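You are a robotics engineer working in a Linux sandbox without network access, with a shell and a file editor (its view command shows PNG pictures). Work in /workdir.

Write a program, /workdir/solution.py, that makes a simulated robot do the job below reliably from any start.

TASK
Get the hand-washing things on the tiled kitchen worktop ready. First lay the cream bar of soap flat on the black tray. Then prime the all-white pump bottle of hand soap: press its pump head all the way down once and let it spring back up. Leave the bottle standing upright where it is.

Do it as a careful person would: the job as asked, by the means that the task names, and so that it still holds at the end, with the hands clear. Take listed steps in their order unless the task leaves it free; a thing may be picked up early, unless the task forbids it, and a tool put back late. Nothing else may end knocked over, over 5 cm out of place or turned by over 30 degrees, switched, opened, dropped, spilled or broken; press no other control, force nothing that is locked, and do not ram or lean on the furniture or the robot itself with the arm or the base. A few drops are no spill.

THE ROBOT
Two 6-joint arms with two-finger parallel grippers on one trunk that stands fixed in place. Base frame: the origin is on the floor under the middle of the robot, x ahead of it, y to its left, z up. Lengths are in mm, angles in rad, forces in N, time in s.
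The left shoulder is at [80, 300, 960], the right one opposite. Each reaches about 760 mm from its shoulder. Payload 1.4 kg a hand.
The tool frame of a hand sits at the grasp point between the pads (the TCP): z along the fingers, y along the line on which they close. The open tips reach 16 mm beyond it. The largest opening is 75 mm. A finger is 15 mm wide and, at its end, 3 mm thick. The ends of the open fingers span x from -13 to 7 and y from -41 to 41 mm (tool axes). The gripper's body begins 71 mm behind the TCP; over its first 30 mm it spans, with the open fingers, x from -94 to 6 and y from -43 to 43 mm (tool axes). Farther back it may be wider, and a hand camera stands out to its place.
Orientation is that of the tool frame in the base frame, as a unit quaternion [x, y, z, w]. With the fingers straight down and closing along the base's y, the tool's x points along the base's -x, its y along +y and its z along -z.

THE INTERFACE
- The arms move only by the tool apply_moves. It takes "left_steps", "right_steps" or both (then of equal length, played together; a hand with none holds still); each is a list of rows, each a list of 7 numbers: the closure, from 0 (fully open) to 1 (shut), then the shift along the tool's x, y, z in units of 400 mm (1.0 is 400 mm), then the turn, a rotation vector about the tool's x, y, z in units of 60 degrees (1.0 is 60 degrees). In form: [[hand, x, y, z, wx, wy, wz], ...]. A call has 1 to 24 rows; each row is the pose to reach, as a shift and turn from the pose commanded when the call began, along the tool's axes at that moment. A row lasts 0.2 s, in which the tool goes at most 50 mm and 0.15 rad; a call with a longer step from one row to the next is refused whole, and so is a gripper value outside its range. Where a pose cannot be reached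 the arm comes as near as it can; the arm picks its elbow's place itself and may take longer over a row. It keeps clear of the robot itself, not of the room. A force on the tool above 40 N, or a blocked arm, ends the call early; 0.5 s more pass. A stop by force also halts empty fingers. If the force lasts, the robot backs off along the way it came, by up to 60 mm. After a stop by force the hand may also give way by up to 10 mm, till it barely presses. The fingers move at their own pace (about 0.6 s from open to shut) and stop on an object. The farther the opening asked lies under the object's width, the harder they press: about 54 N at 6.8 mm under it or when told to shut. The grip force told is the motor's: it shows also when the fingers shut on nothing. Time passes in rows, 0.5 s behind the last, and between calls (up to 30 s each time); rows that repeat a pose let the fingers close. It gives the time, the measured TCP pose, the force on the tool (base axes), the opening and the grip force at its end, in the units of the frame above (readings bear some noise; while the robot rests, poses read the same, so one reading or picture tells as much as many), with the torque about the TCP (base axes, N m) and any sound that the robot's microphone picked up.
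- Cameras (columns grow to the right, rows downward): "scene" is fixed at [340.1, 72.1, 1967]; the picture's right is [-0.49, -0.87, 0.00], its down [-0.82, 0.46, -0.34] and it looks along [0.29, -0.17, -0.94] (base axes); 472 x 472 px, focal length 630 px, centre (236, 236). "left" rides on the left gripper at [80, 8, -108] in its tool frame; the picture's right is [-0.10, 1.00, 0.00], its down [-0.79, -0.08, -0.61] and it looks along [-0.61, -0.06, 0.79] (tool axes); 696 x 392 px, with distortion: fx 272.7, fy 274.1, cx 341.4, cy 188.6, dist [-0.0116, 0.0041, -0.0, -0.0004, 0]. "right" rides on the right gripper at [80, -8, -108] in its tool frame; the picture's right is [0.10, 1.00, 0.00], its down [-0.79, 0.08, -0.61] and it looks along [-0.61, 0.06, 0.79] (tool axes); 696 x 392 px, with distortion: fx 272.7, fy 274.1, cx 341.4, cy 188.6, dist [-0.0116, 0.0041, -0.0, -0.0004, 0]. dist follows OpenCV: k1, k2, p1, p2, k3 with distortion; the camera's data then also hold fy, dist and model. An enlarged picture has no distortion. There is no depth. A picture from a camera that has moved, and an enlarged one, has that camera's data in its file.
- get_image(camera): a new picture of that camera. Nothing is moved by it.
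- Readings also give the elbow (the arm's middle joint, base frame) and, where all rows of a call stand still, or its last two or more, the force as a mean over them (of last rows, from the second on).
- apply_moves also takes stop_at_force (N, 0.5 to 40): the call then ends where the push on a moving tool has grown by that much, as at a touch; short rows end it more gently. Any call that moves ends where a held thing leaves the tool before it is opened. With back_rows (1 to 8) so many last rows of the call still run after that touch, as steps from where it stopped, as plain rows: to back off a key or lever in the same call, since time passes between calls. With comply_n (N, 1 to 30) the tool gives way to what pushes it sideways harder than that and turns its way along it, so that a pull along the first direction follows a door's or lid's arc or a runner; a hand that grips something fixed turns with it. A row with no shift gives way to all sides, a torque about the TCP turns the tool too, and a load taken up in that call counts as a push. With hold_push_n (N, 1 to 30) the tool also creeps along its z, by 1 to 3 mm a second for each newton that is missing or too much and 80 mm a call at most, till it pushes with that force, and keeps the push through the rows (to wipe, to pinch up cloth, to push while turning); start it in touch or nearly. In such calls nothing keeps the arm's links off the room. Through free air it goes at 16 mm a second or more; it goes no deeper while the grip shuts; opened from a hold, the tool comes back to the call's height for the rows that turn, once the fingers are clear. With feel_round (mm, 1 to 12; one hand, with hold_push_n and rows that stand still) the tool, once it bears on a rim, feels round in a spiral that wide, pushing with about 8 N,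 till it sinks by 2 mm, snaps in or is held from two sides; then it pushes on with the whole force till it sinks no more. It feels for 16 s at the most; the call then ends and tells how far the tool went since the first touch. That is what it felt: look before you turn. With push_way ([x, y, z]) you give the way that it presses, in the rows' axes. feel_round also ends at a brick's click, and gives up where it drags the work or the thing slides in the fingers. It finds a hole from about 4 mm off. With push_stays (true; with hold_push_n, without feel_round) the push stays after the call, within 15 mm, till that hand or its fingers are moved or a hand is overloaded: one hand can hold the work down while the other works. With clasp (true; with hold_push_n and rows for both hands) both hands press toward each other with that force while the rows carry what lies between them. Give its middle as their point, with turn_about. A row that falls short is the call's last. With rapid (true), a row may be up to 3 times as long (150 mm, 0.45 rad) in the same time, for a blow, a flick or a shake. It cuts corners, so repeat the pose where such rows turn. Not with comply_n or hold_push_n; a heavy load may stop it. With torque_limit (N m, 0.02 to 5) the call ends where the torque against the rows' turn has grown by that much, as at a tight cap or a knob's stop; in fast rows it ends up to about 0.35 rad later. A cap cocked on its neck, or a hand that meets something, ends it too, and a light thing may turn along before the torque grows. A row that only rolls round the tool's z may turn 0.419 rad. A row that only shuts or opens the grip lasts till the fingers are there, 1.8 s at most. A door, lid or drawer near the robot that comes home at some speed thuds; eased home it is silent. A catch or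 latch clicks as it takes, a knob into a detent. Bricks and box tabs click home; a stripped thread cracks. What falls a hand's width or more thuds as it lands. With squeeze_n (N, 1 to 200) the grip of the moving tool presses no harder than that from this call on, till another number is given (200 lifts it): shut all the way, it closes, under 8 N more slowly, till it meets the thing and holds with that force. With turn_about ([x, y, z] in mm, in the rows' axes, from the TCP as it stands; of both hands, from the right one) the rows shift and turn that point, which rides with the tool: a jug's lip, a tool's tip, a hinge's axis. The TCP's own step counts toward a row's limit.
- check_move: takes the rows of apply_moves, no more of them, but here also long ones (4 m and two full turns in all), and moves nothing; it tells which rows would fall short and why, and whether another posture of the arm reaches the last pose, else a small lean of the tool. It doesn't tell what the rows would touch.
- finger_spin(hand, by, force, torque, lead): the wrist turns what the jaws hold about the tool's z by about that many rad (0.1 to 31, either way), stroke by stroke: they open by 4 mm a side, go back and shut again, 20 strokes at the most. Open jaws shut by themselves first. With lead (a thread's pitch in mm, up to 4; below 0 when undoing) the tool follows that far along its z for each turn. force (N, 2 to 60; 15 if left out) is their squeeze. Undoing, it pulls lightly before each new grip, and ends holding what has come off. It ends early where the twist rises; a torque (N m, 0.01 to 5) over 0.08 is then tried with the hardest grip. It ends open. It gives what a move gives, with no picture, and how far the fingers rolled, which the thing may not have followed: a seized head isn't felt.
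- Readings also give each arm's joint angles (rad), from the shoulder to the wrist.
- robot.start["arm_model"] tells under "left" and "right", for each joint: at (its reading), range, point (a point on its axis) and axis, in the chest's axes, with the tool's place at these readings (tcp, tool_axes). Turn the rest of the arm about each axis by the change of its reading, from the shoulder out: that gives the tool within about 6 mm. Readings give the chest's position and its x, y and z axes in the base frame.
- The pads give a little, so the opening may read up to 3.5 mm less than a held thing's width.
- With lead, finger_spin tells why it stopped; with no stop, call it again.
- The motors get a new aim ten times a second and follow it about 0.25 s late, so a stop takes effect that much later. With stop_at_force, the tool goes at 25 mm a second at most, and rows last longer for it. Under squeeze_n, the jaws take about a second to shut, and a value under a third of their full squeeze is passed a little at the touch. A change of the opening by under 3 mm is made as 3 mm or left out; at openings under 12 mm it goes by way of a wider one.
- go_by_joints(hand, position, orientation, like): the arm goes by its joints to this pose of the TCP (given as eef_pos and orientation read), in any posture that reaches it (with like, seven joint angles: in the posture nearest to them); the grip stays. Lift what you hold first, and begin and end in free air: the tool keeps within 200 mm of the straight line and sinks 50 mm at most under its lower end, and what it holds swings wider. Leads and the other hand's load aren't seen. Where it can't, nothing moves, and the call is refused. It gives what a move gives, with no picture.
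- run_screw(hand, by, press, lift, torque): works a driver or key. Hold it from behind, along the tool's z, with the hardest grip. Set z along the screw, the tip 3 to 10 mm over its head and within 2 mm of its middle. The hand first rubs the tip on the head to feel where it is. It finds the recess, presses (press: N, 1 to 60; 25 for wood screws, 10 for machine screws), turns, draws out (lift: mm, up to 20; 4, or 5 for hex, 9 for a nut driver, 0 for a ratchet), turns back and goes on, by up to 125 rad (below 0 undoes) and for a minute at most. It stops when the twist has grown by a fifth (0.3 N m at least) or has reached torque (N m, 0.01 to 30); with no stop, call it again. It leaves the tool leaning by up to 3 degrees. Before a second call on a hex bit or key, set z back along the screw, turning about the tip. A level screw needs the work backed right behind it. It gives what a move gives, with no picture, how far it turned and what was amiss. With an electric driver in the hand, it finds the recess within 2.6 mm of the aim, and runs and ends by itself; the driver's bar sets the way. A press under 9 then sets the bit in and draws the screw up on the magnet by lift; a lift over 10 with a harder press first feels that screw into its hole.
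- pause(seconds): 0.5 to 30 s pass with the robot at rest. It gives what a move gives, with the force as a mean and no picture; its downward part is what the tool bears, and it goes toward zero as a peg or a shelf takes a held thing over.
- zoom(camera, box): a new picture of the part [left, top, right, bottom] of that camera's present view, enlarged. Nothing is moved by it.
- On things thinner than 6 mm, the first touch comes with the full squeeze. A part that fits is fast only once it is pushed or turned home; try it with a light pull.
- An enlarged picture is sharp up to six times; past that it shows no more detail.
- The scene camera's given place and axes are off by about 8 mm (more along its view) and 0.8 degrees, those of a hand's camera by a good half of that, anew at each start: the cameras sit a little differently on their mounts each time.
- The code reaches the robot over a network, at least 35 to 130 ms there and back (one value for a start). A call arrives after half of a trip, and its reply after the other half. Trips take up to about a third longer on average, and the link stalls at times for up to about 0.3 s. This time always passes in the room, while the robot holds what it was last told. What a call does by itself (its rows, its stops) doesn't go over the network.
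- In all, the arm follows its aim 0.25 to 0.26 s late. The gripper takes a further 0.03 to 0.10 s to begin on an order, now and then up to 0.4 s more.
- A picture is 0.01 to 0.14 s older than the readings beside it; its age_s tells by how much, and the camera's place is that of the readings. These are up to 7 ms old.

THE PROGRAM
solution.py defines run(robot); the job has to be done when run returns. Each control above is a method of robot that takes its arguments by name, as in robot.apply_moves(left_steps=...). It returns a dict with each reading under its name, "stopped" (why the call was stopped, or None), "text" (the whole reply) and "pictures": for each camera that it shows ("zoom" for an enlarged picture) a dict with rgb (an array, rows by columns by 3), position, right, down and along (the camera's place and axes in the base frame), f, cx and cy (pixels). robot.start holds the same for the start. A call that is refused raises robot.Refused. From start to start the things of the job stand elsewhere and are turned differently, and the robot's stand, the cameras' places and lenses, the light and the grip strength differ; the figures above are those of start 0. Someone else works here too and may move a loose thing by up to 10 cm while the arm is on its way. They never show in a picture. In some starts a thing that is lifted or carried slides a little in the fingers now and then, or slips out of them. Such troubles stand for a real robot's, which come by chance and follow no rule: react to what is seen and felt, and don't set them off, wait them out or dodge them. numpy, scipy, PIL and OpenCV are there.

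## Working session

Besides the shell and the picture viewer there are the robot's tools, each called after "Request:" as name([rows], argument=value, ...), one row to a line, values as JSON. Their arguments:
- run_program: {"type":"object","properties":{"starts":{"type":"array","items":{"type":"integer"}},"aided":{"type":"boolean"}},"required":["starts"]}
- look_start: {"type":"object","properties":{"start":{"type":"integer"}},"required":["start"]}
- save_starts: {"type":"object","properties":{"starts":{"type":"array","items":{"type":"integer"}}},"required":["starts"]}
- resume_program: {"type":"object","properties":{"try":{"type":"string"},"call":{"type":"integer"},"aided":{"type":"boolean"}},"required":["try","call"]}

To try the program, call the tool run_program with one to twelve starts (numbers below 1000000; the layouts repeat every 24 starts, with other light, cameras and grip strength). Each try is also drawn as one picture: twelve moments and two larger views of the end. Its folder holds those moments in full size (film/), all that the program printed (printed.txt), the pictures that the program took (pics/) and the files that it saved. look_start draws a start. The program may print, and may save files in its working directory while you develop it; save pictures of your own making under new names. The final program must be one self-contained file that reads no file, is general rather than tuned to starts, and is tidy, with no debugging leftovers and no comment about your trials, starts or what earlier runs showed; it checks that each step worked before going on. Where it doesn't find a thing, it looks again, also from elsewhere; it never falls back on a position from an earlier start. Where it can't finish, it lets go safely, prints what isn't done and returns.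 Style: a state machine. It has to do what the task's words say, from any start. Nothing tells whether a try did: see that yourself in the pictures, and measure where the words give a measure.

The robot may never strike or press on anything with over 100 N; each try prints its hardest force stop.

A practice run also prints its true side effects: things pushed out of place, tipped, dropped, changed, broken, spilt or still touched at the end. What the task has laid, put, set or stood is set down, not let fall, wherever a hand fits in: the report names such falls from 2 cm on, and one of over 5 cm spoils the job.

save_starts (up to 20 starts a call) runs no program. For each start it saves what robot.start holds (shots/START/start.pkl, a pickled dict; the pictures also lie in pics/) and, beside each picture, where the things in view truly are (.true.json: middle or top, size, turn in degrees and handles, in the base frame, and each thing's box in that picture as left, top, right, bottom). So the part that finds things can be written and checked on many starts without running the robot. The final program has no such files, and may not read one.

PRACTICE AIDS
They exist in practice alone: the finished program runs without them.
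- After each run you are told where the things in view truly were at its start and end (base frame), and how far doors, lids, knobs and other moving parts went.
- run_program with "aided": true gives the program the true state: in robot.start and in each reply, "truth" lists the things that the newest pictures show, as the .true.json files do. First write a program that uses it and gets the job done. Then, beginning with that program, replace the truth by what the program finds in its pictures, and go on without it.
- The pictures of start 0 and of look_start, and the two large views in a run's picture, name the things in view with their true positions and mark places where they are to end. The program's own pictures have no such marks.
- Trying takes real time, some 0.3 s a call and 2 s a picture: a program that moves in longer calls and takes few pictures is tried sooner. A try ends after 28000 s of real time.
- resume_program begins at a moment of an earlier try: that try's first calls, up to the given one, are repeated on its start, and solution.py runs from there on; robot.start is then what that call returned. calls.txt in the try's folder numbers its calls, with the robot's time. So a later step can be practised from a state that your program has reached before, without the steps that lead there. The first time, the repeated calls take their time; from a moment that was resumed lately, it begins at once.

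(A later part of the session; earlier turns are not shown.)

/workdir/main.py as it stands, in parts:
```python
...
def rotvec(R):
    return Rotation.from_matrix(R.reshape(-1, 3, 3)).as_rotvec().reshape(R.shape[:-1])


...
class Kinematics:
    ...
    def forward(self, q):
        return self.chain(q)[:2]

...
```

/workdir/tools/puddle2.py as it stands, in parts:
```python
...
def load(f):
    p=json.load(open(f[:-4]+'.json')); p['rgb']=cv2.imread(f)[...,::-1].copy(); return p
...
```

```bash
cd /workdir && cat parts/p6_job.py
```

```text
# ---------------------------------------------------------------- looking from above

class Overhead:
    """The fixed camera over the worktop."""

    def __init__(self, robot):
        self.robot = robot
        self.correction = np.zeros(3)
        self.given = View(robot.start['pictures']['scene'])

    def corrected(self, picture):
        view = View(picture)
        return view.moved(view.p + self.correction, view.R)

    def whole(self):
        return self.corrected(self.robot.get_image(camera='scene')['pictures']['scene'])

    def around(self, point, reach):
        """An enlarged view of all within this reach of the point."""
        half = reach * self.given.scale(point)
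        middle = np.clip(self.given.project(point - self.correction), half, self.given.size - half)
        box = np.r_[middle - half, middle + half].tolist()
        return self.corrected(self.robot.zoom(camera='scene', box=box)['pictures']['zoom'])

    def sweep(self, shift=0.0):
        """Enlarged views that together cover the worktop before the robot."""
        return [self.around(np.array([x + shift, y + shift, TOP]), 160) for x in (620, 820) for y in (-270, -30, 210)]

    def closer(self, view, point, reach, balls=NO_BALLS):
        """The best view of a point that this view shows: an enlarged one, if it is from this camera."""
        return self.around(point, reach).behind(balls) if np.allclose(view.R, self.given.R) else view

    def find_distance(self, others):
        """Correct the camera's place along its view by the size at which it sees the tray."""
        place = self.find_tray([self.whole(), *others])
        _, height, _ = fit_tray(self.around(np.r_[place[:2], TOP], 200), place, rise=15)
        self.correction += self.given.R[:, 2] * (height - TOP) / -self.given.R[2, 2]

    def find_tray(self, views, balls=NO_BALLS):
        for view in views:
            place, _, merit = max((fit_tray(view, guess) for _, guess in tray_places(view)), key=lambda fit: fit[2])
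            if merit > 0.4:
                return fit_tray(self.closer(view, np.r_[place[:2], TOP + 40], 190, balls), place)[0]
        raise NotInSight('the tray is not in sight')

    def find_bottle(self, views, tray, balls):
        for view in views:
            fits = []
            for _, guess in bottle_places(self.closer(view, np.r_[tray[:2], TOP + 60], 240, balls), tray):
                near = self.closer(view, np.r_[guess[:2], TOP + 90], 90, balls)
                place, merit = fit_bottle(near, tray, guess)
                note('bottle', place, merit, share_in_sight(near, BOTTLE_SHAPE, place, TRAY_FLOOR))
                if share_in_sight(near, BOTTLE_SHAPE, place, TRAY_FLOOR) > 0.35:
                    fits.append((merit, place))
            merit, place = max(fits, key=lambda fit: fit[0], default=(0, None))
            if merit > 0.66:
                return place
        raise NotInSight('no upright bottle is in sight')

    def find_things(self, others=(), balls=NO_BALLS):
        """The tray's and the bottle's places, from above, where these balls hide a part, or in other views."""
        views = [self.whole().behind(balls), *others]
        tray = self.find_tray(views, balls)
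        return tray, self.find_bottle(views, tray, balls)

    def confirms(self, layout, balls):
        """Whether the tray and the bottle are still in their places, as far as they can be seen."""
        view = self.around(np.r_[layout.tray[:2], TOP + 40], 190).behind(balls)
        tray, _, merit = fit_tray(view, layout.tray)
        note('watch', tray - layout.tray, merit, share_in_sight(view, TRAY_SHAPE, layout.tray, TOP))
        if merit < 0.4 or shift(tray, layout.tray) > MOVED:
            return False
        share = share_in_sight(view, BOTTLE_SHAPE, layout.bottle, TRAY_FLOOR)
        bottle, merit = fit_bottle(view, layout.tray, layout.bottle)
        note('     ', bottle - layout.bottle, merit, share)
        return share < 0.25 or merit > 0.5 and shift(bottle, layout.bottle, 0) < MOVED

    def find_soap(self, layout, tiles, views, guesses=()):
        """The soap's place and the height of what it lies on, or None."""
        def base(place):
            return TRAY_FLOOR if layout.off_tray(place) < 0 else TOP

        def possible(place, view):
            lies = layout.off_tray(place) < 10 or tiles.room(place[None])[0] > 0
            return lies and layout.off_bottle(place) > 20 and view.scale(np.r_[place[:2], TOP]) > 0.8

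        bottle = np.array([[*layout.bottle[:2], TRAY_FLOOR + z, 34] for z in range(20, 161, 20)])
        found = [(score, place, view) for view in views for score, place in soap_places(view) if possible(place, view)]
        found = sorted(found, key=lambda f: -f[0])[:6] + [(0, guess, views[0].behind(bottle)) for guess in guesses]
        fits = [(*fit_soap(view, place, base(place)), view) for _, place, view in found]
        fits = [(place, merit, view) for place, merit, view in fits if merit > 0.2 and possible(place, view)]
        for place, _, view in sorted(fits, key=lambda fit: -fit[1])[:2]:
            view = self.closer(view, np.r_[place[:2], TOP + 12], 80, bottle)
            place, merit = fit_soap(view, place, base(place), shift=3)
            share = share_in_sight(view, SOAP_SHAPE, place, base(place))
            note('found', place, merit, share)
            if merit > 0.42 + 0.2 * (1 - share) and share > 0.4 and possible(place, view):
                return place, base(place)
        return None


class Pump:
    """The middle of the pump head's top, as the pictures from a hand tell it ever better."""

    def __init__(self, bottle):
        self.head, self.doubt = np.r_[bottle[:2], HEAD], np.diag([5.0, 5.0, 12.0]) ** 2
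        self.yaw, self.contact = bottle[2], None

    def direction(self, view):
        seen, merit = fit_pump(view, self.head, self.yaw)
        note('pump', seen - self.head, merit)
        if merit < 0.33:
            raise Trouble('the pump head is not where it was')
        return (seen - view.p) / np.linalg.norm(seen - view.p)

    def sight(self, view):
        """Draw the estimate toward the line of sight; a wide miss puts the earlier sightings in doubt."""
        ray = self.direction(view)
        across = np.eye(3) - np.outer(ray, ray)
        miss = across @ (view.p - self.head)
        doubt = self.doubt + (2 + max(np.linalg.norm(miss) - 4, 0) ** 2) * np.eye(3)
        self.doubt = np.linalg.inv(np.linalg.inv(doubt) + across)
        self.head = self.head + self.doubt @ miss

    def under_fingers(self, arm):
        """Where the head lies under the fingers that rest on it, in the tool frame."""
        p, R = arm.calibration.frame(arm.q)
        ray = self.direction(arm.picture()) @ R
        self.contact = arm.camera_place + ray * (UNDERSIDE - arm.camera_place[0]) / min(ray[0], -0.1)
        self.head = p + R @ self.contact + UP
        return self.contact


# ---------------------------------------------------------------- the job

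MOST_STEPS = 160
MOST_TROUBLES = 20


def note(*a):
    pass


def shift(place, former, radius=100):
    """How far a thing has moved, counting its turn at this radius."""
    return np.linalg.norm(place[:2] - former[:2]) + radius * abs(half_turns(place[2] - former[2]))


class Job:
    """The state machine: each state is a method that gives the next state."""

    def __init__(self, robot):
        self.robot = robot
        self.arms = [Arm(robot, 'left'), Arm(robot, 'right')]
        self.overhead = Overhead(robot)
        self.tiles = self.layout = self.handiness = None
        self.arm = self.hold = self.pump = self.goal = self.trouble = None
        self.side_views = []
        self.soap_laid = self.pressed = self.primed = False

    def run(self):
        state, steps, troubles = self.prepare, 0, 0
        while state is not None:
            steps += 1
            if steps > MOST_STEPS or troubles > MOST_TROUBLES:
                state = self.give_up
            try:
                state = state()
            except (Trouble, self.robot.Refused, ValueError, cv2.error) as trouble:
                print(f'{state.__name__}: {trouble}')
                self.trouble, troubles = trouble, troubles + (4 if isinstance(trouble, OutOfReach) else 1)
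                state = None if state == self.give_up else self.recover
        if not self.soap_laid:
            print('Not done: the soap is not known to lie flat on the tray.')
        if not self.primed:
            print('Not done: the pump is not known to be primed.')

    # States

    def prepare(self):
        """Take both hands out of the overhead camera's view, and size up their own cameras."""
        rows = [[0, 0, 0, -rise / 400, 0, 0, 0] for rise in (20, 40, 60, 80)]
        self.robot.apply_moves(left_steps=rows, right_steps=rows)
        for arm in self.arms:
            arm.go_home()
            arm.find_fingers()
        return self.survey

    def survey(self):
        """Find the tray, the bottle and the soap, and see what is left to do."""
        overhead, former, others, self.side_views = self.overhead, self.layout, self.side_views, []
        if former is None:
            overhead.find_distance(others)
        layout, found = Layout(*overhead.find_things(others)), None
        if former and shift(layout.tray, former.tray) < MOVED:
            view = overhead.around(np.r_[former.soap[:2], TOP], 130)
            found = overhead.find_soap(layout, self.tiles, [view], [former.soap])
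        if found is None:
            views = overhead.sweep()
            self.tiles = Tiles(views)
            found = (overhead.find_soap(layout, self.tiles, views)
                     or overhead.find_soap(layout, self.tiles, overhead.sweep(50))
                     or overhead.find_soap(layout, self.tiles, others))
        if found is None:
            self.soap_laid = False
            raise NotInSight('the soap is not in sight')
        layout.soap, layout.soap_base = found
        self.layout = layout
        self.soap_laid = layout.off_tray(soap_outline(layout.soap)).max() < -TRAY_WALL + 2
        if not all(arm.calibration.frames for arm in self.arms):
            return self.calibrate
        if not self.soap_laid:
            return self.choose
        return None if self.pressed else self.aim

    def search(self):
        """Look over the worktop with the hands' cameras, from before its edge."""
        self.tiles = Tiles(self.overhead.sweep())
        for arm in self.arms:
            self.arm = arm
            for pose in plan_lookouts(arm):
                arm.move(pose)
                view = self.tiles.locate(arm.past_fingers())
                if view is not None:
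                    self.side_views += [arm.past_fingers(box).moved(view.p, view.R) for box in LOOKOUT_BOXES]
            self.retire()
        return self.survey

    def calibrate(self):
        """Before the arms come near anything, find where their hands truly are."""
        for arm in self.arms:
            if arm.calibration.frames:
                continue
            self.arm, poses = arm, plan_survey(arm, self.layout, self.tiles)
            while len(poses) and len(arm.calibration.frames) < 2:
                self.travel(find_route(arm, self.layout, poses[0]))
                located = arm.look(self.tiles)
                poses = poses[np.abs(poses[:, 3] - poses[0, 3]) > (22 if located else 8) * DEG]
            self.retire()
        if not any(arm.calibration.frames for arm in self.arms):
            raise Trouble("the hands' cameras do not know the tiles again")
        self.arms = [arm for arm in self.arms if arm.calibration.frames]
        return self.survey

    def choose(self):
        """Take the soap to the tray if an arm can; else hand it on, or first drag it within reach."""
        layout = self.layout
        self.handiness = Handiness(self.arms, layout, self.tiles)
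        grasps = [(cost, pose, arm, hold) for arm in self.arms for hold in HOLDS
                  for pose, cost in [plan_grasp(arm, layout, hold)] if pose is not None]
        plans = [(cost + self.plan_delivery(arm, hold)[2], pose, arm, hold) for cost, pose, arm, hold in grasps]
        cost, *plan = min(plans, key=lambda plan: plan[0], default=[np.inf])
        if np.isfinite(cost):
            self.goal, self.arm, self.hold = plan
            return self.pick
        plans = [(*plan_drag(arm, layout, self.handiness), arm) for arm in self.arms]
        first, last, cost, arm = min(plans, key=lambda plan: plan[2])
        if not np.isfinite(cost):
            raise OutOfReach('the soap is out of reach')
        self.goal, self.arm = (first, last), arm
        return self.drag

    def drag(self):
        """Hook a finger over the soap's far edge, and draw the soap along the tiles."""
        arm, (first, last) = self.arm, self.goal
        arm.grip(1)
        self.approach(raised(first, 25))
        self.sight_soap()
        arm.move(raised(first, 10), stride=8)
        arm.settle(raised(first, 10))
        arm.bear_down(first, DRAG_FORCE, stride=6)
        length = np.linalg.norm(last - first)
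        for pose in line([first, last], int(length / 25) + 1):
            arm.bear_down(pose, DRAG_FORCE, stride=6, pull=DRAG_FRICTION * (last - first)[:3] / length)
            note('drag', arm.pose() - pose)
            if arm.pose()[2] < pose[2] - 10:
                raise Trouble('the finger has slipped off the soap')
        arm.move(raised(arm.pose(), 25), stride=8)
        self.retire()
        return self.survey

    def pick(self):
        """Take the soap across its width."""
        arm = self.arm
        arm.grip(0)
        self.approach(drawn_back(self.goal, 50))
        self.sight_soap()
        arm.move(drawn_back(self.goal, 12), self.goal, stride=10)
        arm.settle(self.goal)
        arm.grip(1)
        self.check_hold()
        return self.carry

    def carry(self):
        """Lift the soap just clear of the tray's rim, and bring it over the place for it."""
        arm = self.arm
        lifted = self.lift()
        self.watch()
        self.goal, place, cost = self.plan_delivery(arm, self.hold)
        if not np.isfinite(cost):
            raise Trouble('there is no place for the soap within reach')
        above = np.r_[self.goal[:2], lifted[2], self.goal[3:]]
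        self.travel(find_route(arm, self.layout, above, self.hold), stride=15)
        self.layout.soap = place
        arm.look(self.tiles)
        return self.put

    def put(self):
        """Lower the soap until it rests, and let go."""
        arm, near = self.arm, raised(self.goal, 16)
        self.check_hold()
        arm.move(near, stride=8)
        arm.settle(near)
        self.watch()
        self.check_hold()
        arm.move(raised(self.goal, -13), stride=5)
        note('put', arm.pose() - self.goal)
        arm.let_go()
        arm.move(drawn_back(arm.pose(), 50), stride=10)
        self.retire()
        return self.survey

    def aim(self):
        """Bring the fingers over the pump head, guided by the hand's camera."""
        self.pump = Pump(self.layout.bottle)
        pose, _, arm = min(((*plan_press(arm, self.layout, self.pump.head), arm) for arm in self.arms),
                           key=lambda plan: plan[1])
        if pose is None:
            raise OutOfReach('the pump is out of reach')
        self.arm, self.goal = arm, pose - np.r_[self.pump.head, 0, 0, 0]
        arm.grip(1 - PRESS_OPENING / OPENING)
        self.approach(self.over_pump(110, 22))
        for back, height in (65, 22), (0, 18):
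            arm.move(self.over_pump(back, height), stride=12)
            arm.settle(self.over_pump(back, height), 3)
            self.pump.sight(arm.picture())
        return self.touch

    def touch(self):
        """Rest the fingers lightly on the pump head, and see that they cover it."""
        arm = self.arm
        for _ in range(3):
            arm.move(self.over_pump(0, 6), stride=5)
            arm.bear_down(self.over_pump(0, 0), TOUCH_FORCE, stride=8)
            note('touch', arm.pose() - self.over_pump(0, 0), (arm.q[2] - Kinematics.STRAIGHT) / DEG)
            if arm.pose()[2] < self.over_pump(0, -14)[2]:
                raise Trouble('the fingers have missed the pump head')
            wanted = TIP - self.goal[:3] @ tool_frame(self.goal)[1]
            contact = self.pump.under_fingers(arm)
            note('contact', np.round(contact, 1).tolist(), np.round(wanted, 1).tolist())
            if abs(contact[1]) < 3 and wanted[2] - 14 < contact[2] < min(wanted[2] + 8, TIP[2]):
                return self.press
            arm.move(self.over_pump(0, 10), stride=8)
            arm.settle(self.over_pump(0, 10))
        raise Trouble('the fingers do not come to lie on the pump head')

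    def press(self):
        """Press the pump home and let it rise again, in one stroke that is never repeated.

        Where the wrist cannot keep up the full force, it gives that for a moment at the bottom.
        """
        arm, touch, contact = self.arm, self.arm.pose(), self.pump.contact
        steady = steady_force(arm, arm.q, contact)
        profile = {0: TOUCH_FORCE, 9: steady, 11: steady, 12: min(PRESS_FORCE, 1.5 * steady), 13: steady,
                   24: TOUCH_FORCE}
        forces = np.interp(range(1, 25), list(profile), list(profile.values()))
        sunk = arm.readings(raised(touch, -np.minimum(forces - TOUCH_FORCE, PUMP_STROKE - 1)))
        stopped = arm.send(sunk + arm.kinematics.give(sunk, -forces, contact), rapid=True)
        self.pressed = True
        note('pressed', arm.pose() - touch, forces.max(), stopped, steady)
        if stopped:
            arm.note(self.robot.pause(seconds=1))
        drift = self.pump.under_fingers(arm) - contact
        note('drift', np.round(drift, 1).tolist())
        if abs(arm.pose()[2] - touch[2]) > PUMP_STROKE / 2 or abs(drift[1]) > PUMP_RADIUS:
            raise Trouble('the pump head has not brought the fingers back up')
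        self.primed = True
        arm.rise(raised(touch, 22))
        arm.move(raised(drawn_back(touch, 110), 40), stride=15)
        self.retire()
        return self.survey

    def recover(self):
        """Step back and go on carrying if the soap is still held; else take the hand away and look anew."""
        arm = self.arm
        if arm is not None and arm.holds_soap():
            lifted = self.lift()
            back = np.clip(lifted[0] - FRONT - 30, 0, 60)
            arm.move(withdrawn(arm, lifted, arm.kinematics.distance(lifted) - back), stride=12)
            return self.carry
        self.clear_away()
        return self.search if isinstance(self.trouble, NotInSight) and arm is None else self.survey

    def give_up(self):
        """Set down what is held, and take the hand away."""
        arm = self.arm
        if arm is not None and arm.holds_soap():
            pose = arm.pose()
            arm.move(raised(pose, TOP + self.hold.height - 5 - pose[2]), stride=5)
        self.clear_away()

    # Steps that several states share

    def plan_delivery(self, arm, hold):
        """Where this arm puts the soap: on the tray, or else on the tiles for the other arm."""
        if arm in self.handiness.placers:
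            pose, place, cost = plan_put_on_tray(arm, self.layout, hold)
            if pose is not None:
                return pose, place, cost
        pose, place, cost = plan_put_on_tiles(arm, self.layout, hold, self.handiness)
        return pose, place, cost + 100

    def watch(self):
        """See whether held soap has slid, and past the arm whether the tray or the bottle has been moved."""
        layout, balls = self.layout, self.arm.balls()
        if self.arm.holds_soap():
            self.sight_hold()
        if self.overhead.confirms(layout, balls):
            return
        tray, bottle = self.overhead.find_things(balls=balls)
        if max(shift(tray, layout.tray), shift(bottle, layout.bottle, 0)) > MOVED:
            layout.tray, layout.bottle = tray, bottle
            raise Trouble('the tray or the bottle has been moved')

    def travel(self, route, stride=30):
        """Go along the route; watch before each stretch toward the bottle, and before the soap crosses the rim."""
        arm = self.arm
        poses = line([arm.pose(), *route], 16)
        way = np.cumsum(np.linalg.norm(np.diff([arm.pose(), *poses], axis=0)[:, :3], axis=1))
        gaps = self.layout.clearance(arm, poses, hand_balls(arm.opening), LOW_THINGS)
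        risky = (gaps < 100) & (np.diff(gaps, prepend=gaps[0]) < 0)
        at_rim = np.zeros(len(poses), bool)
        if arm.holds_soap():
            off_tray = self.layout.off_tray(soap_outline(poses[:, [0, 1, 3]])).min(-1) + self.hold.along
            at_rim[1:] = (off_tray[:-1] > 10) & (off_tray[1:] <= 10)
        first, watched = 0, -np.inf
        for k in np.flatnonzero(risky | at_rim):
            if way[k] > watched + (20 if at_rim[k] else 80):
                if k > first:
                    arm.move(*poses[first:k], stride=stride)
                self.watch()
                first, watched = k, way[k]
        arm.move(*poses[first:], stride=stride)

    def approach(self, pose):
        self.travel(find_route(self.arm, self.layout, pose))
        self.arm.settle(pose, 3)
        self.watch()

    def lift(self):
        """Raise the held soap just above the tray's rim; gives that pose."""
        arm = self.arm
        lifted = raised(arm.pose(), TRAY_RIM + self.hold.height + 15 - arm.pose()[2])
        arm.rise(lifted)
        arm.settle(lifted, 4)
        self.check_hold()
        return lifted

    def retire(self):
        arm = self.arm
        over_worktop = self.layout is not None and arm.pose()[0] > FRONT - 40
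        arm.move(*(find_route(arm, self.layout, arm.home) if over_worktop else [arm.home]))
        arm.go_home()
        self.arm = None

    def clear_away(self):
        """Free the hand from whatever it grips or lies on, and retire it."""
        arm = self.arm
        if arm is not None:
            arm.note(self.robot.pause(seconds=1))
            arm.let_go()
            arm.rise(raised(arm.pose(), 25))
            self.retire()

    def sight_soap(self):
        """Fix the hand's place by the tiles, and look past the arm whether the soap is still there."""
        layout = self.layout
        self.arm.look(self.tiles)
        view = self.overhead.around(np.r_[layout.soap[:2], TOP + 12], 80).behind(self.arm.balls())
        share = share_in_sight(view, SOAP_SHAPE, layout.soap, layout.soap_base)
        place, merit = fit_soap(view, layout.soap, layout.soap_base, shift=3)
        note('soap', place - layout.soap, merit, share)
        if share > 0.35 and (merit < 0.1 or merit > 0.4 and shift(place, layout.soap, 30) > MOVED):
            raise Trouble('the soap has been moved')

    def sight_hold(self):
        """See in the hand's camera how low the soap hangs; if it has slid, the hand has to stay that much higher."""
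        arm, hold = self.arm, self.hold
        p, R = tool_frame(hold.poses(np.zeros(3), -hold.height))
        height = fit_held_soap(arm.picture().moved(p + R @ arm.camera_place, R @ arm.first_view.R))
        note('hang', height, hold.height)
        if height > hold.height + SLID:
            self.hold = replace(hold, height=height)
            raise Trouble('the soap has slid in the fingers')

    def over_pump(self, back, height):
        """The pose for pressing, drawn back along the fingers and raised."""
        return raised(drawn_back(self.goal + np.r_[self.pump.head, 0, 0, 0], back), height)

    def check_hold(self):
        if not self.arm.holds_soap():
            raise Trouble(f'the {self.arm.hand} hand does not hold the soap')


def run(robot):
    Job(robot).run()
```

```bash
cd /workdir && cat parts/p4_arm.py; cat tools/blk4.py
```

```text
# ---------------------------------------------------------------- moving an arm

# The hand as balls (x, y, z, radius) in the tool frame; a finger's y counts from its pad.
FINGER_BALLS = np.array([[3, 1, 13, 3], [2, 2, 3, 4.5], [0, 3, -8, 6], [-1, 4, -20, 7], [-2, 8, -35, 8],
                         [-6, 1, 9, 3], [-3, 13, -52, 9], [-3, 17, -66, 9], [-17, 2, -4, 4], [-30, 4, -22, 6],
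                         [-52, 8, -42, 8], [-75, 14, -62, 12]])
BODY_BALLS = np.r_[np.transpose(combinations([-86, -44, -2], [-35, 0, 35], [-79], [9])),
                   np.transpose(combinations([-82, -6], [-32, 32], [-97], [13])),
                   [[80, -10, -108, 19], [80, 10, -108, 19], [87, -10, -124, 16], [87, 10, -124, 16],
                    [55, 0, -115, 14], [28, 0, -118, 15], [-44, 0, -125, 36], [-44, 0, -166, 40]]]
FOREARM_RADIUS = 39.0
LEEWAY = 12.0


def hand_balls(opening):
    fingers = [(FINGER_BALLS + [0, opening / 2, 0, 0]) * [1, side, 1, 1] for side in (1, -1)]
    return np.vstack(fingers + [BODY_BALLS])


def line(poses, steps):
    """Poses along straight legs through the given ones, without the first."""
    poses = np.asarray(poses, float)
    shares = np.linspace(0, 1, steps + 1)[1:, None]
    return np.concatenate([a + (b - a) * shares for a, b in zip(poses[:-1], poses[1:])])


def tool_frame(pose):
    """Place and axes of the tool for a pose: the fingertip's x, y, z, then heading, tilt and roll."""
    R = attitude(pose[..., 3], pose[..., 4], pose[..., 5])
    return pose[..., :3] - R @ TIP, R


def poses_at(points, heading, tilt, roll=0.0):
    return np.stack(np.broadcast_arrays(*np.moveaxis(points, -1, 0), heading, tilt, roll), -1)


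def raised(pose, height):
    return pose + np.multiply.outer(height, [0, 0, 1, 0, 0, 0])


class Calibration:
    """How an arm truly stands: offsets of its six joints and its base, which vary with posture."""
    STEADY = np.r_[np.radians([1.2, 1.0, 1.2, 3.5, 2.5, 2.5]), 16, 16, 4] ** 2
    VARYING = np.r_[np.full(3, 0.4 * DEG), np.full(3, 0.8 * DEG), 1.5, 1.5, 1] ** 2
    NOISE = np.r_[0.8, 0.8, 0.8, np.full(3, 0.4 * DEG)] ** 2
    REACH = 0.7

    def __init__(self, kinematics):
        self.kinematics = kinematics
        self.postures, self.frames, self.weights = np.zeros((0, 6)), [], np.zeros((0, 9))

    def covariance(self, q):
        likeness = np.exp(-((q[..., None, :] - self.postures) ** 2).sum(-1) / (2 * self.REACH ** 2))
        return self.STEADY + likeness[..., None] * self.VARYING

    def offsets(self, q):
        return (self.covariance(q) * self.weights).sum(-2)

    def frame(self, q):
        """The true place and axes of the tool at these joint readings."""
        offsets = self.offsets(q)
        p, R = self.kinematics.forward(q + offsets[..., :6])
        return p + offsets[..., 6:], R

    def readings(self, p, R):
        """The joint readings at which the tool is truly at this place."""
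        q = self.kinematics.inverse(p, R)
        for _ in range(3):
            offsets = self.offsets(q)
            q = self.kinematics.inverse(p - offsets[..., 6:], R) - offsets[..., :6]
        return q

    def learn(self, q, p, R):
        """Take in that the tool was seen at this place with these joint readings."""
        self.postures, self.weights = np.vstack([self.postures, q]), np.vstack([self.weights, np.zeros(9)])
        self.frames.append((p, R))
        n = len(self.frames)
        seen_p, seen_R = map(np.array, zip(*self.frames))
        for _ in range(3):
            offsets = self.offsets(self.postures)
            p, R = self.frame(self.postures)
            H = np.dstack([self.kinematics.jacobian(self.postures + offsets[:, :6]), np.tile(np.eye(6, 3), (n, 1, 1))])
            misses = np.c_[seen_p - p, rotvec(seen_R @ transposed(R))] + apply(H, offsets)
            gram = np.einsum('iak,ijk,jbk->iajb', H, self.covariance(self.postures), H).reshape(6 * n, 6 * n)
            shares = np.linalg.solve(gram + np.diag(np.tile(self.NOISE, n)), misses.ravel())
            self.weights = apply(transposed(H), shares.reshape(n, 6))


class Arm:
    """One arm with its gripper and camera. Its poses are true ones, in the overhead camera's frame."""

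    def __init__(self, robot, hand):
        self.robot, self.hand = robot, hand
        self.kinematics = Kinematics(robot.start, hand)
        self.calibration = Calibration(self.kinematics)
        self.closure = 0.0
        self.note(robot.start)
        self.aim = self.q
        p, R = self.kinematics.forward(self.q)
        view = View(robot.start['pictures'][hand])
        self.first_view = view.moved(R.T @ (view.p - p), R.T @ view.R)
        self.camera_place = self.first_view.p
        outward = np.sign(self.kinematics.base[1]) * 10 * DEG
        self.home = np.r_[self.kinematics.base[:2] + 320 * level(outward)[:2], 985, outward, 35 * DEG, 0]

    def note(self, reply):
        self.q = self.kinematics.angles(reply[self.hand + '_joint angles'])
        self.opening = reply[self.hand + '_opening']

    def pose(self):
        p, R = self.calibration.frame(self.q)
        return np.r_[p + R @ TIP, np.arctan2(R[1, 2], R[0, 2]), np.arccos(-R[2, 2]), np.arctan2(R[2, 1], -R[2, 0])]

    def base_offset(self):
        return self.calibration.offsets(self.q)[6:]

    def joints(self, pose):
        """The true joint angles for these poses."""
        p, R = tool_frame(pose)
        return self.kinematics.inverse(p - self.base_offset(), R)

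    def readings(self, pose):
        return self.kinematics.bent(self.calibration.readings(*tool_frame(pose)))

    def holds_soap(self):
        return self.closure == 1 and 2 * SOAP_HALF[1] - 8 < self.opening < 2 * SOAP_HALF[1] + 12

    def balls(self):
        """The arm and what it holds as generous balls (x, y, z, radius)."""
        p, R, joints, _ = self.kinematics.chain(self.q + self.calibration.offsets(self.q)[:6])
        links, hand = line(joints[1:5], 6), hand_balls(self.opening)
        if self.holds_soap():
            hand = np.r_[hand, [[*TIP, 40]]]
        return np.c_[np.r_[links, p + hand[:, :3] @ R.T] + self.base_offset(),
                     np.r_[np.full(len(links), 50), hand[:, 3] + 10]]

    def send(self, aims, **options):
        """Play one row for each set of joint aims. Gives why the robot stopped, or None."""
        for first in range(0, len(aims), 24):
            p0, R0 = self.kinematics.forward(self.aim)
            part = self.kinematics.bent(aims[first:first + 24])
            p, R = self.kinematics.forward(part)
            rows = np.c_[np.full(len(p), self.closure), (p - p0) @ R0 / 400, rotvec(R0.T @ R) / (60 * DEG)]
            reply = self.robot.apply_moves(**{self.hand + '_steps': rows.tolist()}, **options)
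            self.note(reply)
            self.aim = self.q if reply['stopped'] else part[-1]
            if reply['stopped']:
                return reply['stopped']
        return None

    def follow(self, aims, stride):
        """Go through these joint aims: at most stride mm a row, slowly near full reach, gently at both ends."""
        aims = self.kinematics.bent(np.vstack([self.aim, aims]))
        p, R = self.kinematics.forward(aims)
        lengths = np.max([np.linalg.norm(np.diff(p, axis=0), axis=1),
                          330 * np.linalg.norm(rotvec(transposed(R[:-1]) @ R[1:]), axis=1),
                          160 * np.abs(np.diff(aims, axis=0)).max(1),
                          10 * stride * np.abs(np.diff(1 / (aims[:, 2] - Kinematics.STRAIGHT)))], 0)
        way = np.r_[0, np.cumsum(lengths + 1e-6)]
        strides = np.r_[0.5, np.ones(int(way[-1] / stride)), 0.5]
        marks = np.r_[np.cumsum(strides) / strides.sum(), 1] * way[-1]
        stopped = self.send(np.transpose([np.interp(marks, way, joint) for joint in aims.T]))
        if stopped:
            raise Trouble(f'the {self.hand} arm {stopped}')

    def sag(self, q):
        """How far the aims have to lead to bear the hand and what it holds."""
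        return self.kinematics.give(q, SAG + SOAP_WEIGHT * self.holds_soap())

    def move(self, *poses, stride=30):
        """Move along straight legs through these poses; the aims lead by the joints' friction and sag."""
        goals = self.readings(line([self.pose(), *poses], max(32 // len(poses), 2)))
        lead, aims = self.aim - self.q - self.sag(self.q), []
        for goal, step in zip(goals, np.diff([self.q, *goals], axis=0)):
            lead = np.clip(lead + 3 * step, -PLAY, PLAY)
            aims.append(goal + lead)
        self.follow(aims + self.sag(goals), stride)

    def settle(self, pose, tolerance=2.0):
        """Shift the aim until the fingertip has come to rest at this pose."""
        goal = self.readings(pose)
        for _ in range(5):
            if np.linalg.norm(self.kinematics.jacobian(goal, TIP)[:3] @ (goal - self.q)) < tolerance:
                break
            self.follow([self.aim + goal - self.q], 10)

    def bear_down(self, pose, force, stride, pull=0.0):
        """Aim so far past this pose that the fingers press down with this force, and pull with that level one."""
        resting = self.readings(pose)
        self.follow([resting + (pull - force * UP) @ self.kinematics.jacobian(resting, TIP)[:3] / STIFFNESS], stride)

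    def rise(self, pose):
        """Lift the hand to this pose, wherever a stop may have left its aim, and take the aim up from there."""
        self.move(pose, stride=8)
        for _ in range(6):
            if self.pose()[2] > pose[2] - 5:
                resting = self.q + self.sag(self.q)
                self.aim = np.clip(self.aim, resting - PLAY, resting + PLAY)
                return
            self.follow([self.aim + self.readings(pose) - self.q], 8)
        raise Trouble(f'the {self.hand} hand does not rise')

    def go_home(self):
        """Go the last stretch to the home pose by the joints, which also fixes the aim anew."""
        p, R = tool_frame(self.home)
        self.note(self.robot.go_by_joints(hand=self.hand, position=p.tolist(),
                                          orientation=Rotation.from_matrix(R).as_quat().tolist()))
        self.aim = self.kinematics.inverse(p, R)

    def grip(self, closure):
        self.closure = closure
        self.send(np.tile(self.aim, (5, 1)))

    def let_go(self):
        """Open the fingers a little if they grip anything."""
        if self.closure == 1 and self.opening > 2:
            self.grip(max(1 - (self.opening + LEEWAY) / OPENING, 0))

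    def picture(self, box=None):
        """What the hand's camera sees, or a part of it enlarged, placed where the arm is thought to be."""
        if box is None:
            view = View(self.robot.get_image(camera=self.hand)['pictures'][self.hand])
        else:
            view = View(self.robot.zoom(camera=self.hand, box=box)['pictures']['zoom'])
        p, R = self.calibration.frame(self.q)
        return view.moved(p + R @ self.camera_place, R @ self.first_view.R)

    def find_fingers(self):
        """Correct the camera's place on the hand by where it sees the open fingers."""
        view = self.picture().moved(self.first_view.p, self.first_view.R)
        offset, merit = finger_offset([self.first_view, view])
        if merit > 0.3:
            self.camera_place = self.first_view.p - offset

    def past_fingers(self, box=None):
        """The picture without what the fingers hide."""
        p, R = self.calibration.frame(self.q)
        fingers = hand_balls(self.opening)[:2 * len(FINGER_BALLS)]
        return self.picture(box).behind(np.c_[p + fingers[:, :3] @ R.T, fingers[:, 3] + 3])

    def look(self, tiles):
        """Learn from the tiles in the hand's picture where the hand truly is; gives whether they told it."""
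        view = tiles.locate(self.past_fingers())
        if view is not None:
            R = view.R @ self.first_view.R.T
            self.calibration.learn(self.q, view.p - R @ self.camera_place, R)
        return view is not None
import sys,pickle,glob; sys.path.insert(0,'/workdir')
from main import *
rows=[]
for f in sorted(glob.glob('/workdir/runs/*/log.pkl')):
    if int(f.split('/')[-2][:3])<27: continue
    try: L=pickle.load(open(f,'rb'))
    except Exception as e: continue
    st=[e for e in L if e[0]=='start']
    if not st: continue
    K={h:Kinematics(st[0][1],h) for h in('left','right')}; call=None; t0=0; tprev=0
    for e in L:
        if e[0]=='call':
            if 'clock' in e[3]: tprev,t0=t0,e[3]['clock']
            call=e
        if e[0]=='send':
            _,h,q0,a0,aims,q1,stop=e; aims=K[h].bent(np.asarray(aims))
            if len(aims)>24 or len(aims)<8 or call[1]!='apply_moves': continue
            p0=K[h].forward(q0)[0]
            if p0[2]<1020 or p0[0]<520: continue
            lead=aims-q0
            if lead[:,3].max()<0.25 or np.abs(lead[:,[0,4]]).max()>0.05 or lead[:,1].max()<0.1: continue
            if call[2].get('hold_push_n') or call[2].get('stop_at_force'): continue
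            r=int(stop.split('row ')[1].split()[0]) if stop else 0
            rows.append(dict(run=f.split('/')[-2],hand=h,q0=q0,a0=a0,aims=aims,stop=r,rapid=bool(call[2].get('rapid')),K=K[h],dt=t0-tprev,q1=q1,text=stop))
pickle.dump(rows,open('/workdir/tools/strokes.pkl','wb')); print(len(rows),sum(r['stop']>0 for r in rows),sum(r['rapid'] for r in rows))
```

```bash
cd /workdir && cat tools/exp_press.py | head -120; ls runs | sed 's/_.*//' | sort | uniq -c | awk '{printf "%s:%s ", $2,$1}'; echo; ls; cat NOTES* 2>/dev/null | head -50
```

```text
import sys
sys.path.insert(0,'/workdir')
import dev,pickle,main
from main import *
def exp(robot):
    J=Job(robot); J.prepare(); J.survey(); J.calibrate(); J.aim(); J.touch(); J.press()
def run(robot):
    dev.run(robot,exp)
003:1 004:1 005:1 006:1 007:3 008:1 009:1 010:1 011:1 012:1 013:12 014:12 015:2 016:1 017:2 018:3 019:2 020:1 021:1 022:4 023:1 024:1 025:1 026:1 027:1 028:1 029:2 030:2 031:8 032:1 033:4 034:3 035:3 036:4 037:8 038:3 039:8 040:1 041:3 042:3 043:11 044:2 045:8 046:8 055:6 056:4 057:2 058:12 059:8 060:10 061:6 062:3 063:7 064:6 065:8 066:12 067:2 068:12 069:12 070:4 071:3 072:6 073:6 074:12 075:12 076:10 077:3 078:3 079:3 080:3 081:3 082:12 083:3 084:2 085:2 086:2 087:2 088:4 089:3 090:2 
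__pycache__
build.sh
dev.py
drag.py
exp_drag.py
exp_drip.py
exp_force.py
exp_full.py
exp_hold.py
exp_look.py
exp_need.py
exp_need2.py
exp_peak.py
exp_peak2.py
exp_sat.py
exp_slide.py
exp_stair.py
exp_step.py
exp_top.py
final.py
kin.py
main.py
parts
parts_push
parts_v2a
pics
reg.py
runs
shots
solution.py
solution_v1.py
solution_v2.py
start0
tools
view
xp.py
```

```bash
cd /workdir && cat > tools/blk5.py <<'EOF'
import sys,pickle; sys.path.insert(0,'/workdir')
from main import *
import glob
# all calls with hold_push_n / stop_at_force in the logs
for f in sorted(glob.glob('/workdir/runs/*/log.pkl')):
    try: L=pickle.load(open(f,'rb'))
    except Exception as e: continue
    n=0
    for e in L:
        if e[0]=='call' and (e[2].get('hold_push_n') or e[2].get('stop_at_force')):
            o={k:v for k,v in e[2].items() if 'steps' not in k}
            if e[2].get('hold_push_n') and n<3:
                print(f.split('/')[-2],o,(e[3].get('stopped') or '')[:70]); n+=1
EOF
python3 tools/blk5.py | head -60
```

```text
026_start0 {'hold_push_n': 4.5, 'push_way': [0.9524049359232786, 0.02796423332292656, 0.3035503906827276], 'push_stays': True} 
026_start0 {'hold_push_n': 8, 'push_way': [0.9524049359232786, 0.02796423332292656, 0.3035503906827276], 'push_stays': True} stopped in row 7 (right hand): the arm was blocked (hand on something 
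026_start0 {'hold_push_n': 8, 'push_way': [0.9524049359232786, 0.02796423332292656, 0.3035503906827276]} stopped in row 7 (right hand): the arm was blocked (hand on something 
```

```bash
cd /workdir && cat > tools/blk6.py <<'EOF'
import sys,pickle; sys.path.insert(0,'/workdir')
from main import *
S=pickle.load(open('/workdir/tools/strokes.pkl','rb'))
np.set_printoptions(precision=2,suppress=True,linewidth=200)
out=[]
for s in S:
    K=s['K']; A=s['aims']; n=len(A)
    p0,R0=K.forward(s['q0']); p,R=K.forward(A)
    dp=np.linalg.norm(p-p0,axis=1); dr=np.linalg.norm(rotvec(R0.T@R),axis=1)
    lead=A-s['q0']
    r=s['stop']
    if r and r<n:
        k=slice(0,r)
        print(s['run'],s['hand'][0],'rapid' if s['rapid'] else 'plain','stop',r,'/',n,'peak row',dp.argmax()+1,'dp %.0f dr %.2f'%(dp[r-1],dr[r-1]),lead[r-1,1:4],'max',np.abs(lead[k]).max(0)[1:4],'%.1fs'%s['dt'],(s['text'] or '')[30:75])
EOF
python3 tools/blk6.py | tail -70
```

```text
028_start2 r plain stop 14 / 24 peak row 24 dp 314 dr 0.97 [0.21 0.19 0.57] max [0.21 0.19 0.57] 3.4s : the arm was blocked (hand on something outs
028_start2 r plain stop 13 / 24 peak row 24 dp 300 dr 0.87 [0.2  0.18 0.49] max [0.2  0.18 0.49] 3.1s : the arm was blocked (hand on something outs
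028_start2 r plain stop 15 / 24 peak row 24 dp 259 dr 0.86 [0.19 0.22 0.45] max [0.19 0.22 0.45] 3.6s : the arm was blocked (hand on something outs
029_start22 r plain stop 12 / 24 peak row 24 dp 353 dr 0.93 [0.21 0.2  0.52] max [0.21 0.2  0.52] 3.0s : the arm was blocked (hand on something outs
029_start22 r plain stop 9 / 24 peak row 24 dp 298 dr 0.77 [0.17 0.18 0.42] max [0.17 0.18 0.42] 2.3s  the arm was blocked (hand on something outsi
029_start3 r plain stop 15 / 24 peak row 24 dp 306 dr 0.95 [0.2  0.19 0.56] max [0.2  0.19 0.56] 3.7s : the arm was blocked (hand on something outs
029_start3 r plain stop 15 / 24 peak row 24 dp 263 dr 0.79 [0.17 0.16 0.46] max [0.17 0.16 0.46] 3.6s : the arm was blocked (hand on something outs
030_start22 r plain stop 10 / 21 peak row 9 dp 391 dr 1.05 [0.24 0.21 0.6 ] max [0.24 0.21 0.6 ] 2.5s : the arm was blocked (hand on something outs
030_start22 r plain stop 10 / 24 peak row 11 dp 362 dr 0.96 [0.21 0.21 0.54] max [0.21 0.21 0.54] 2.5s : the arm was blocked (hand on something outs
030_start3 r plain stop 11 / 21 peak row 9 dp 307 dr 0.95 [0.2  0.19 0.56] max [0.2  0.19 0.56] 2.9s : the arm was blocked (hand on something outs
030_start3 r plain stop 12 / 24 peak row 11 dp 300 dr 0.93 [0.2  0.19 0.55] max [0.2  0.19 0.55] 3.0s : the arm was blocked (hand on something outs
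030_start3 r plain stop 10 / 24 peak row 8 dp 263 dr 0.79 [0.17 0.16 0.46] max [0.17 0.16 0.46] 2.7s : the arm was blocked (hand on something outs
030_start3 r plain stop 11 / 24 peak row 13 dp 337 dr 1.07 [0.23 0.21 0.64] max [0.23 0.21 0.64] 2.8s : the arm was blocked (hand on something outs
033_start0 r plain stop 13 / 24 peak row 11 dp 256 dr 0.67 [0.16 0.15 0.36] max [0.2  0.18 0.47] 3.3s : the arm was blocked (hand on something outs
033_start14 r plain stop 13 / 24 peak row 11 dp 253 dr 0.70 [0.17 0.16 0.36] max [0.22 0.19 0.47] 3.4s : the arm was blocked (hand on something outs
035_start0 r plain stop 10 / 23 peak row 7 dp 257 dr 0.67 [0.16 0.14 0.36] max [0.2  0.17 0.45] 2.3s : the arm was blocked (hand on something outs
035_start14 r plain stop 9 / 23 peak row 7 dp 274 dr 0.76 [0.19 0.17 0.39] max [0.22 0.19 0.45] 2.3s  the arm was blocked (hand on something outsi
035_start22 r plain stop 9 / 23 peak row 7 dp 296 dr 0.75 [0.18 0.16 0.42] max [0.2  0.17 0.48] 2.4s  the arm was blocked (hand on something outsi
035_start22 r plain stop 10 / 23 peak row 8 dp 303 dr 0.79 [0.18 0.17 0.44] max [0.21 0.19 0.51] 2.4s : the arm was blocked (hand on something outs
035_start22 r plain stop 10 / 23 peak row 7 dp 314 dr 0.81 [0.19 0.17 0.45] max [0.19 0.17 0.45] 2.4s : the arm was blocked (hand on something outs
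035_start22 r plain stop 10 / 23 peak row 8 dp 336 dr 0.90 [0.21 0.17 0.52] max [0.21 0.17 0.52] 2.5s : the arm was blocked (hand on something outs
036_start0 r plain stop 12 / 24 peak row 9 dp 284 dr 0.76 [0.18 0.17 0.4 ] max [0.18 0.17 0.4 ] 2.9s : the arm was blocked (hand on something outs
036_start1 r plain stop 11 / 24 peak row 9 dp 264 dr 0.79 [0.21 0.18 0.39] max [0.21 0.18 0.39] 2.9s : the arm was blocked (hand on something outs
036_start3 r plain stop 12 / 24 peak row 9 dp 240 dr 0.77 [0.2  0.17 0.4 ] max [0.2  0.17 0.4 ] 3.0s : the arm was blocked (hand on something outs
037_start5 r plain stop 12 / 24 peak row 9 dp 249 dr 0.71 [0.19 0.17 0.36] max [0.19 0.17 0.36] 3.0s : the arm was blocked (hand on something outs
058_start2405 r plain stop 11 / 24 peak row 9 dp 249 dr 0.72 [0.19 0.17 0.36] max [0.19 0.17 0.36] 3.0s : the arm was blocked (hand on something outs
058_start2407 r plain stop 12 / 24 peak row 9 dp 248 dr 0.72 [0.19 0.17 0.36] max [0.19 0.17 0.36] 2.9s : the arm was blocked (hand on something outs
062_start2420 r rapid stop 13 / 21 peak row 10 dp 241 dr 0.60 [0.14 0.14 0.33] max [0.22 0.2  0.55] 2.9s : the arm was blocked (hand on something outs
062_start2420 r rapid stop 13 / 22 peak row 10 dp 268 dr 0.68 [0.15 0.15 0.37] max [0.22 0.2  0.55] 3.0s : the arm was blocked (hand on something outs
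062_start2420 r rapid stop 12 / 17 peak row 10 dp 340 dr 0.89 [0.2  0.18 0.5 ] max [0.2  0.18 0.5 ] 2.9s : the arm was blocked (hand on something outs
062_start2420 r rapid stop 12 / 17 peak row 10 dp 394 dr 1.05 [0.23 0.23 0.59] max [0.23 0.23 0.59] 3.0s : the arm was blocked (hand on something outs
062_start2422 r rapid stop 13 / 21 peak row 10 dp 241 dr 0.60 [0.14 0.14 0.33] max [0.22 0.2  0.55] 3.0s : the arm was blocked (hand on something outs
062_start2422 r rapid stop 12 / 22 peak row 10 dp 370 dr 0.98 [0.22 0.2  0.55] max [0.22 0.2  0.55] 3.0s : the arm was blocked (hand on something outs
062_start2422 r rapid stop 12 / 17 peak row 10 dp 344 dr 0.89 [0.21 0.18 0.5 ] max [0.21 0.18 0.5 ] 3.0s : the arm was blocked (hand on something outs
062_start2422 r rapid stop 12 / 17 peak row 10 dp 396 dr 1.05 [0.25 0.2  0.61] max [0.25 0.2  0.61] 3.0s : the arm was blocked (hand on something outs
064_start17 r rapid stop 14 / 24 peak row 12 dp 258 dr 0.67 [0.16 0.15 0.36] max [0.27 0.22 0.64] 3.4s : the arm was blocked (hand on something outs
064_start22 r rapid stop 14 / 24 peak row 12 dp 262 dr 0.66 [0.15 0.14 0.36] max [0.26 0.21 0.64] 3.3s : the arm was blocked (hand on something outs
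064_start23 r rapid stop 14 / 24 peak row 12 dp 227 dr 0.64 [0.16 0.15 0.32] max [0.23 0.19 0.48] 3.3s : the arm was blocked (hand on something outs
064_start23 r rapid stop 14 / 24 peak row 12 dp 238 dr 0.67 [0.17 0.16 0.34] max [0.25 0.21 0.51] 3.3s : the arm was blocked (hand on something outs
064_start23 r rapid stop 14 / 24 peak row 12 dp 247 dr 0.70 [0.18 0.16 0.36] max [0.26 0.22 0.55] 3.3s : the arm was blocked (hand on something outs
081_start7207 r rapid stop 12 / 24 peak row 12 dp 247 dr 0.73 [0.2  0.17 0.36] max [0.2  0.17 0.36] 3.1s : the arm was blocked (hand on something outs
087_start9617 r rapid stop 14 / 24 peak row 12 dp 267 dr 0.70 [0.17 0.15 0.38] max [0.25 0.21 0.59] 3.5s : the arm was blocked (hand on something outs
087_start9622 r rapid stop 14 / 24 peak row 12 dp 277 dr 0.70 [0.16 0.15 0.38] max [0.26 0.22 0.64] 3.6s : the arm was blocked (hand on something outs
```

```bash
cd /workdir && cat > tools/blk7.py <<'EOF'
import sys,pickle; sys.path.insert(0,'/workdir')
from main import *
S=pickle.load(open('/workdir/tools/strokes.pkl','rb'))
np.set_printoptions(precision=2,suppress=True,linewidth=200)
def series(s):
    K=s['K']; A=np.vstack([s['a0'],s['aims']]); n=len(A)-1
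    t=np.arange(0,n+1e-9,0.1)
    A=np.transpose([np.interp(t,np.arange(n+1),a) for a in A.T])
    q=s['q0']
    p0,R0=K.forward(q); p,R=K.forward(A)
    lead=A-q
    return t,dict(dp=np.linalg.norm(p-p0,axis=1),dr=np.linalg.norm(rotvec(R0.T@R),axis=1),sh=np.abs(lead[:,1]),el=np.abs(lead[:,2]),wr=np.abs(lead[:,3]),nrm=np.linalg.norm(lead,axis=1),dz=(p0-p)[:,2])
D=[(s,*series(s)) for s in S]
for name in 'dp dr sh el wr nrm dz'.split():
  for dur in (1,1.5,2,2.5,3,3.5,4,5):
    w=int(dur*10); vals=[];lab=[]
    for s,t,m in D:
        n=len(s['aims']); r=s['stop']; incall=0<r<n
        x=m[name][t<=(r+0.0 if incall else n-1)]
        v=np.lib.stride_tricks.sliding_window_view(x,w+1).min(1).max()
        vals.append(v);lab.append(incall)
    vals=np.array(vals);lab=np.array(lab)
    th=np.sort(vals); err=[((vals>=x)!=lab).sum() for x in th]
    k=np.argmin(err)
    print(name,dur,'best th %.3f errors %d'%(th[k],err[k]),'min stopped %.3f max unstopped %.3f'%(vals[lab].min(),vals[~lab].max()))
EOF
python3 tools/blk7.py
```

```text
dp 1 best th 330.017 errors 32 min stopped 234.540 max unstopped 376.199
dp 1.5 best th 299.180 errors 25 min stopped 234.540 max unstopped 323.436
dp 2 best th 282.353 errors 19 min stopped 234.540 max unstopped 292.127
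dp 2.5 best th 282.353 errors 24 min stopped 234.540 max unstopped 290.631
dp 3 best th 282.353 errors 32 min stopped 226.832 max unstopped 290.631
dp 3.5 best th 282.353 errors 35 min stopped 215.642 max unstopped 290.631
dp 4 best th 282.353 errors 39 min stopped 204.357 max unstopped 290.631
dp 5 best th 284.210 errors 42 min stopped 181.515 max unstopped 290.631
dr 1 best th 0.865 errors 27 min stopped 0.688 max unstopped 0.994
dr 1.5 best th 0.765 errors 15 min stopped 0.688 max unstopped 0.836
dr 2 best th 0.725 errors 12 min stopped 0.688 max unstopped 0.763
dr 2.5 best th 0.729 errors 12 min stopped 0.683 max unstopped 0.763
dr 3 best th 0.726 errors 23 min stopped 0.647 max unstopped 0.763
dr 3.5 best th 0.729 errors 27 min stopped 0.611 max unstopped 0.763
dr 4 best th 0.729 errors 34 min stopped 0.576 max unstopped 0.763
dr 5 best th 0.763 errors 41 min stopped 0.483 max unstopped 0.763
sh 1 best th 0.399 errors 44 min stopped 0.166 max unstopped 0.399
sh 1.5 best th 0.396 errors 44 min stopped 0.163 max unstopped 0.396
sh 2 best th 0.393 errors 44 min stopped 0.161 max unstopped 0.393
sh 2.5 best th 0.389 errors 44 min stopped 0.156 max unstopped 0.389
sh 3 best th 0.386 errors 44 min stopped 0.146 max unstopped 0.386
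sh 3.5 best th 0.383 errors 44 min stopped 0.141 max unstopped 0.383
sh 4 best th 0.379 errors 44 min stopped 0.129 max unstopped 0.379
sh 5 best th 0.371 errors 44 min stopped 0.107 max unstopped 0.371
el 1 best th 0.718 errors 44 min stopped 0.162 max unstopped 0.718
el 1.5 best th 0.711 errors 44 min stopped 0.159 max unstopped 0.711
el 2 best th 0.705 errors 44 min stopped 0.153 max unstopped 0.705
el 2.5 best th 0.699 errors 44 min stopped 0.153 max unstopped 0.699
el 3 best th 0.693 errors 44 min stopped 0.144 max unstopped 0.693
el 3.5 best th 0.686 errors 44 min stopped 0.144 max unstopped 0.686
el 4 best th 0.679 errors 44 min stopped 0.135 max unstopped 0.679
el 5 best th 0.664 errors 44 min stopped 0.111 max unstopped 0.664
wr 1 best th 0.496 errors 27 min stopped 0.336 max unstopped 0.567
wr 1.5 best th 0.423 errors 17 min stopped 0.336 max unstopped 0.470
wr 2 best th 0.394 errors 13 min stopped 0.336 max unstopped 0.413
wr 2.5 best th 0.395 errors 14 min stopped 0.336 max unstopped 0.413
wr 3 best th 0.395 errors 23 min stopped 0.320 max unstopped 0.413
wr 3.5 best th 0.395 errors 28 min stopped 0.299 max unstopped 0.413
wr 4 best th 0.394 errors 32 min stopped 0.279 max unstopped 0.413
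wr 5 best th 0.372 errors 40 min stopped 0.239 max unstopped 0.413
nrm 1 best th 0.884 errors 44 min stopped 0.418 max unstopped 0.884
nrm 1.5 best th 0.876 errors 44 min stopped 0.418 max unstopped 0.876
nrm 2 best th 0.869 errors 44 min stopped 0.418 max unstopped 0.869
nrm 2.5 best th 0.861 errors 44 min stopped 0.418 max unstopped 0.861
nrm 3 best th 0.853 errors 44 min stopped 0.396 max unstopped 0.853
nrm 3.5 best th 0.845 errors 44 min stopped 0.373 max unstopped 0.845
nrm 4 best th 0.837 errors 44 min stopped 0.350 max unstopped 0.837
nrm 5 best th 0.818 errors 44 min stopped 0.304 max unstopped 0.818
dz 1 best th 314.029 errors 33 min stopped 203.944 max unstopped 355.660
dz 1.5 best th 288.952 errors 28 min stopped 201.833 max unstopped 311.308
dz 2 best th 289.765 errors 27 min stopped 199.665 max unstopped 284.686
dz 2.5 best th 274.700 errors 29 min stopped 197.439 max unstopped 281.673
dz 3 best th 287.705 errors 35 min stopped 195.155 max unstopped 281.673
dz 3.5 best th 274.700 errors 37 min stopped 192.814 max unstopped 281.673
dz 4 best th 274.700 errors 41 min stopped 190.415 max unstopped 281.673
dz 5 best th 275.635 errors 42 min stopped 172.807 max unstopped 281.673
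```

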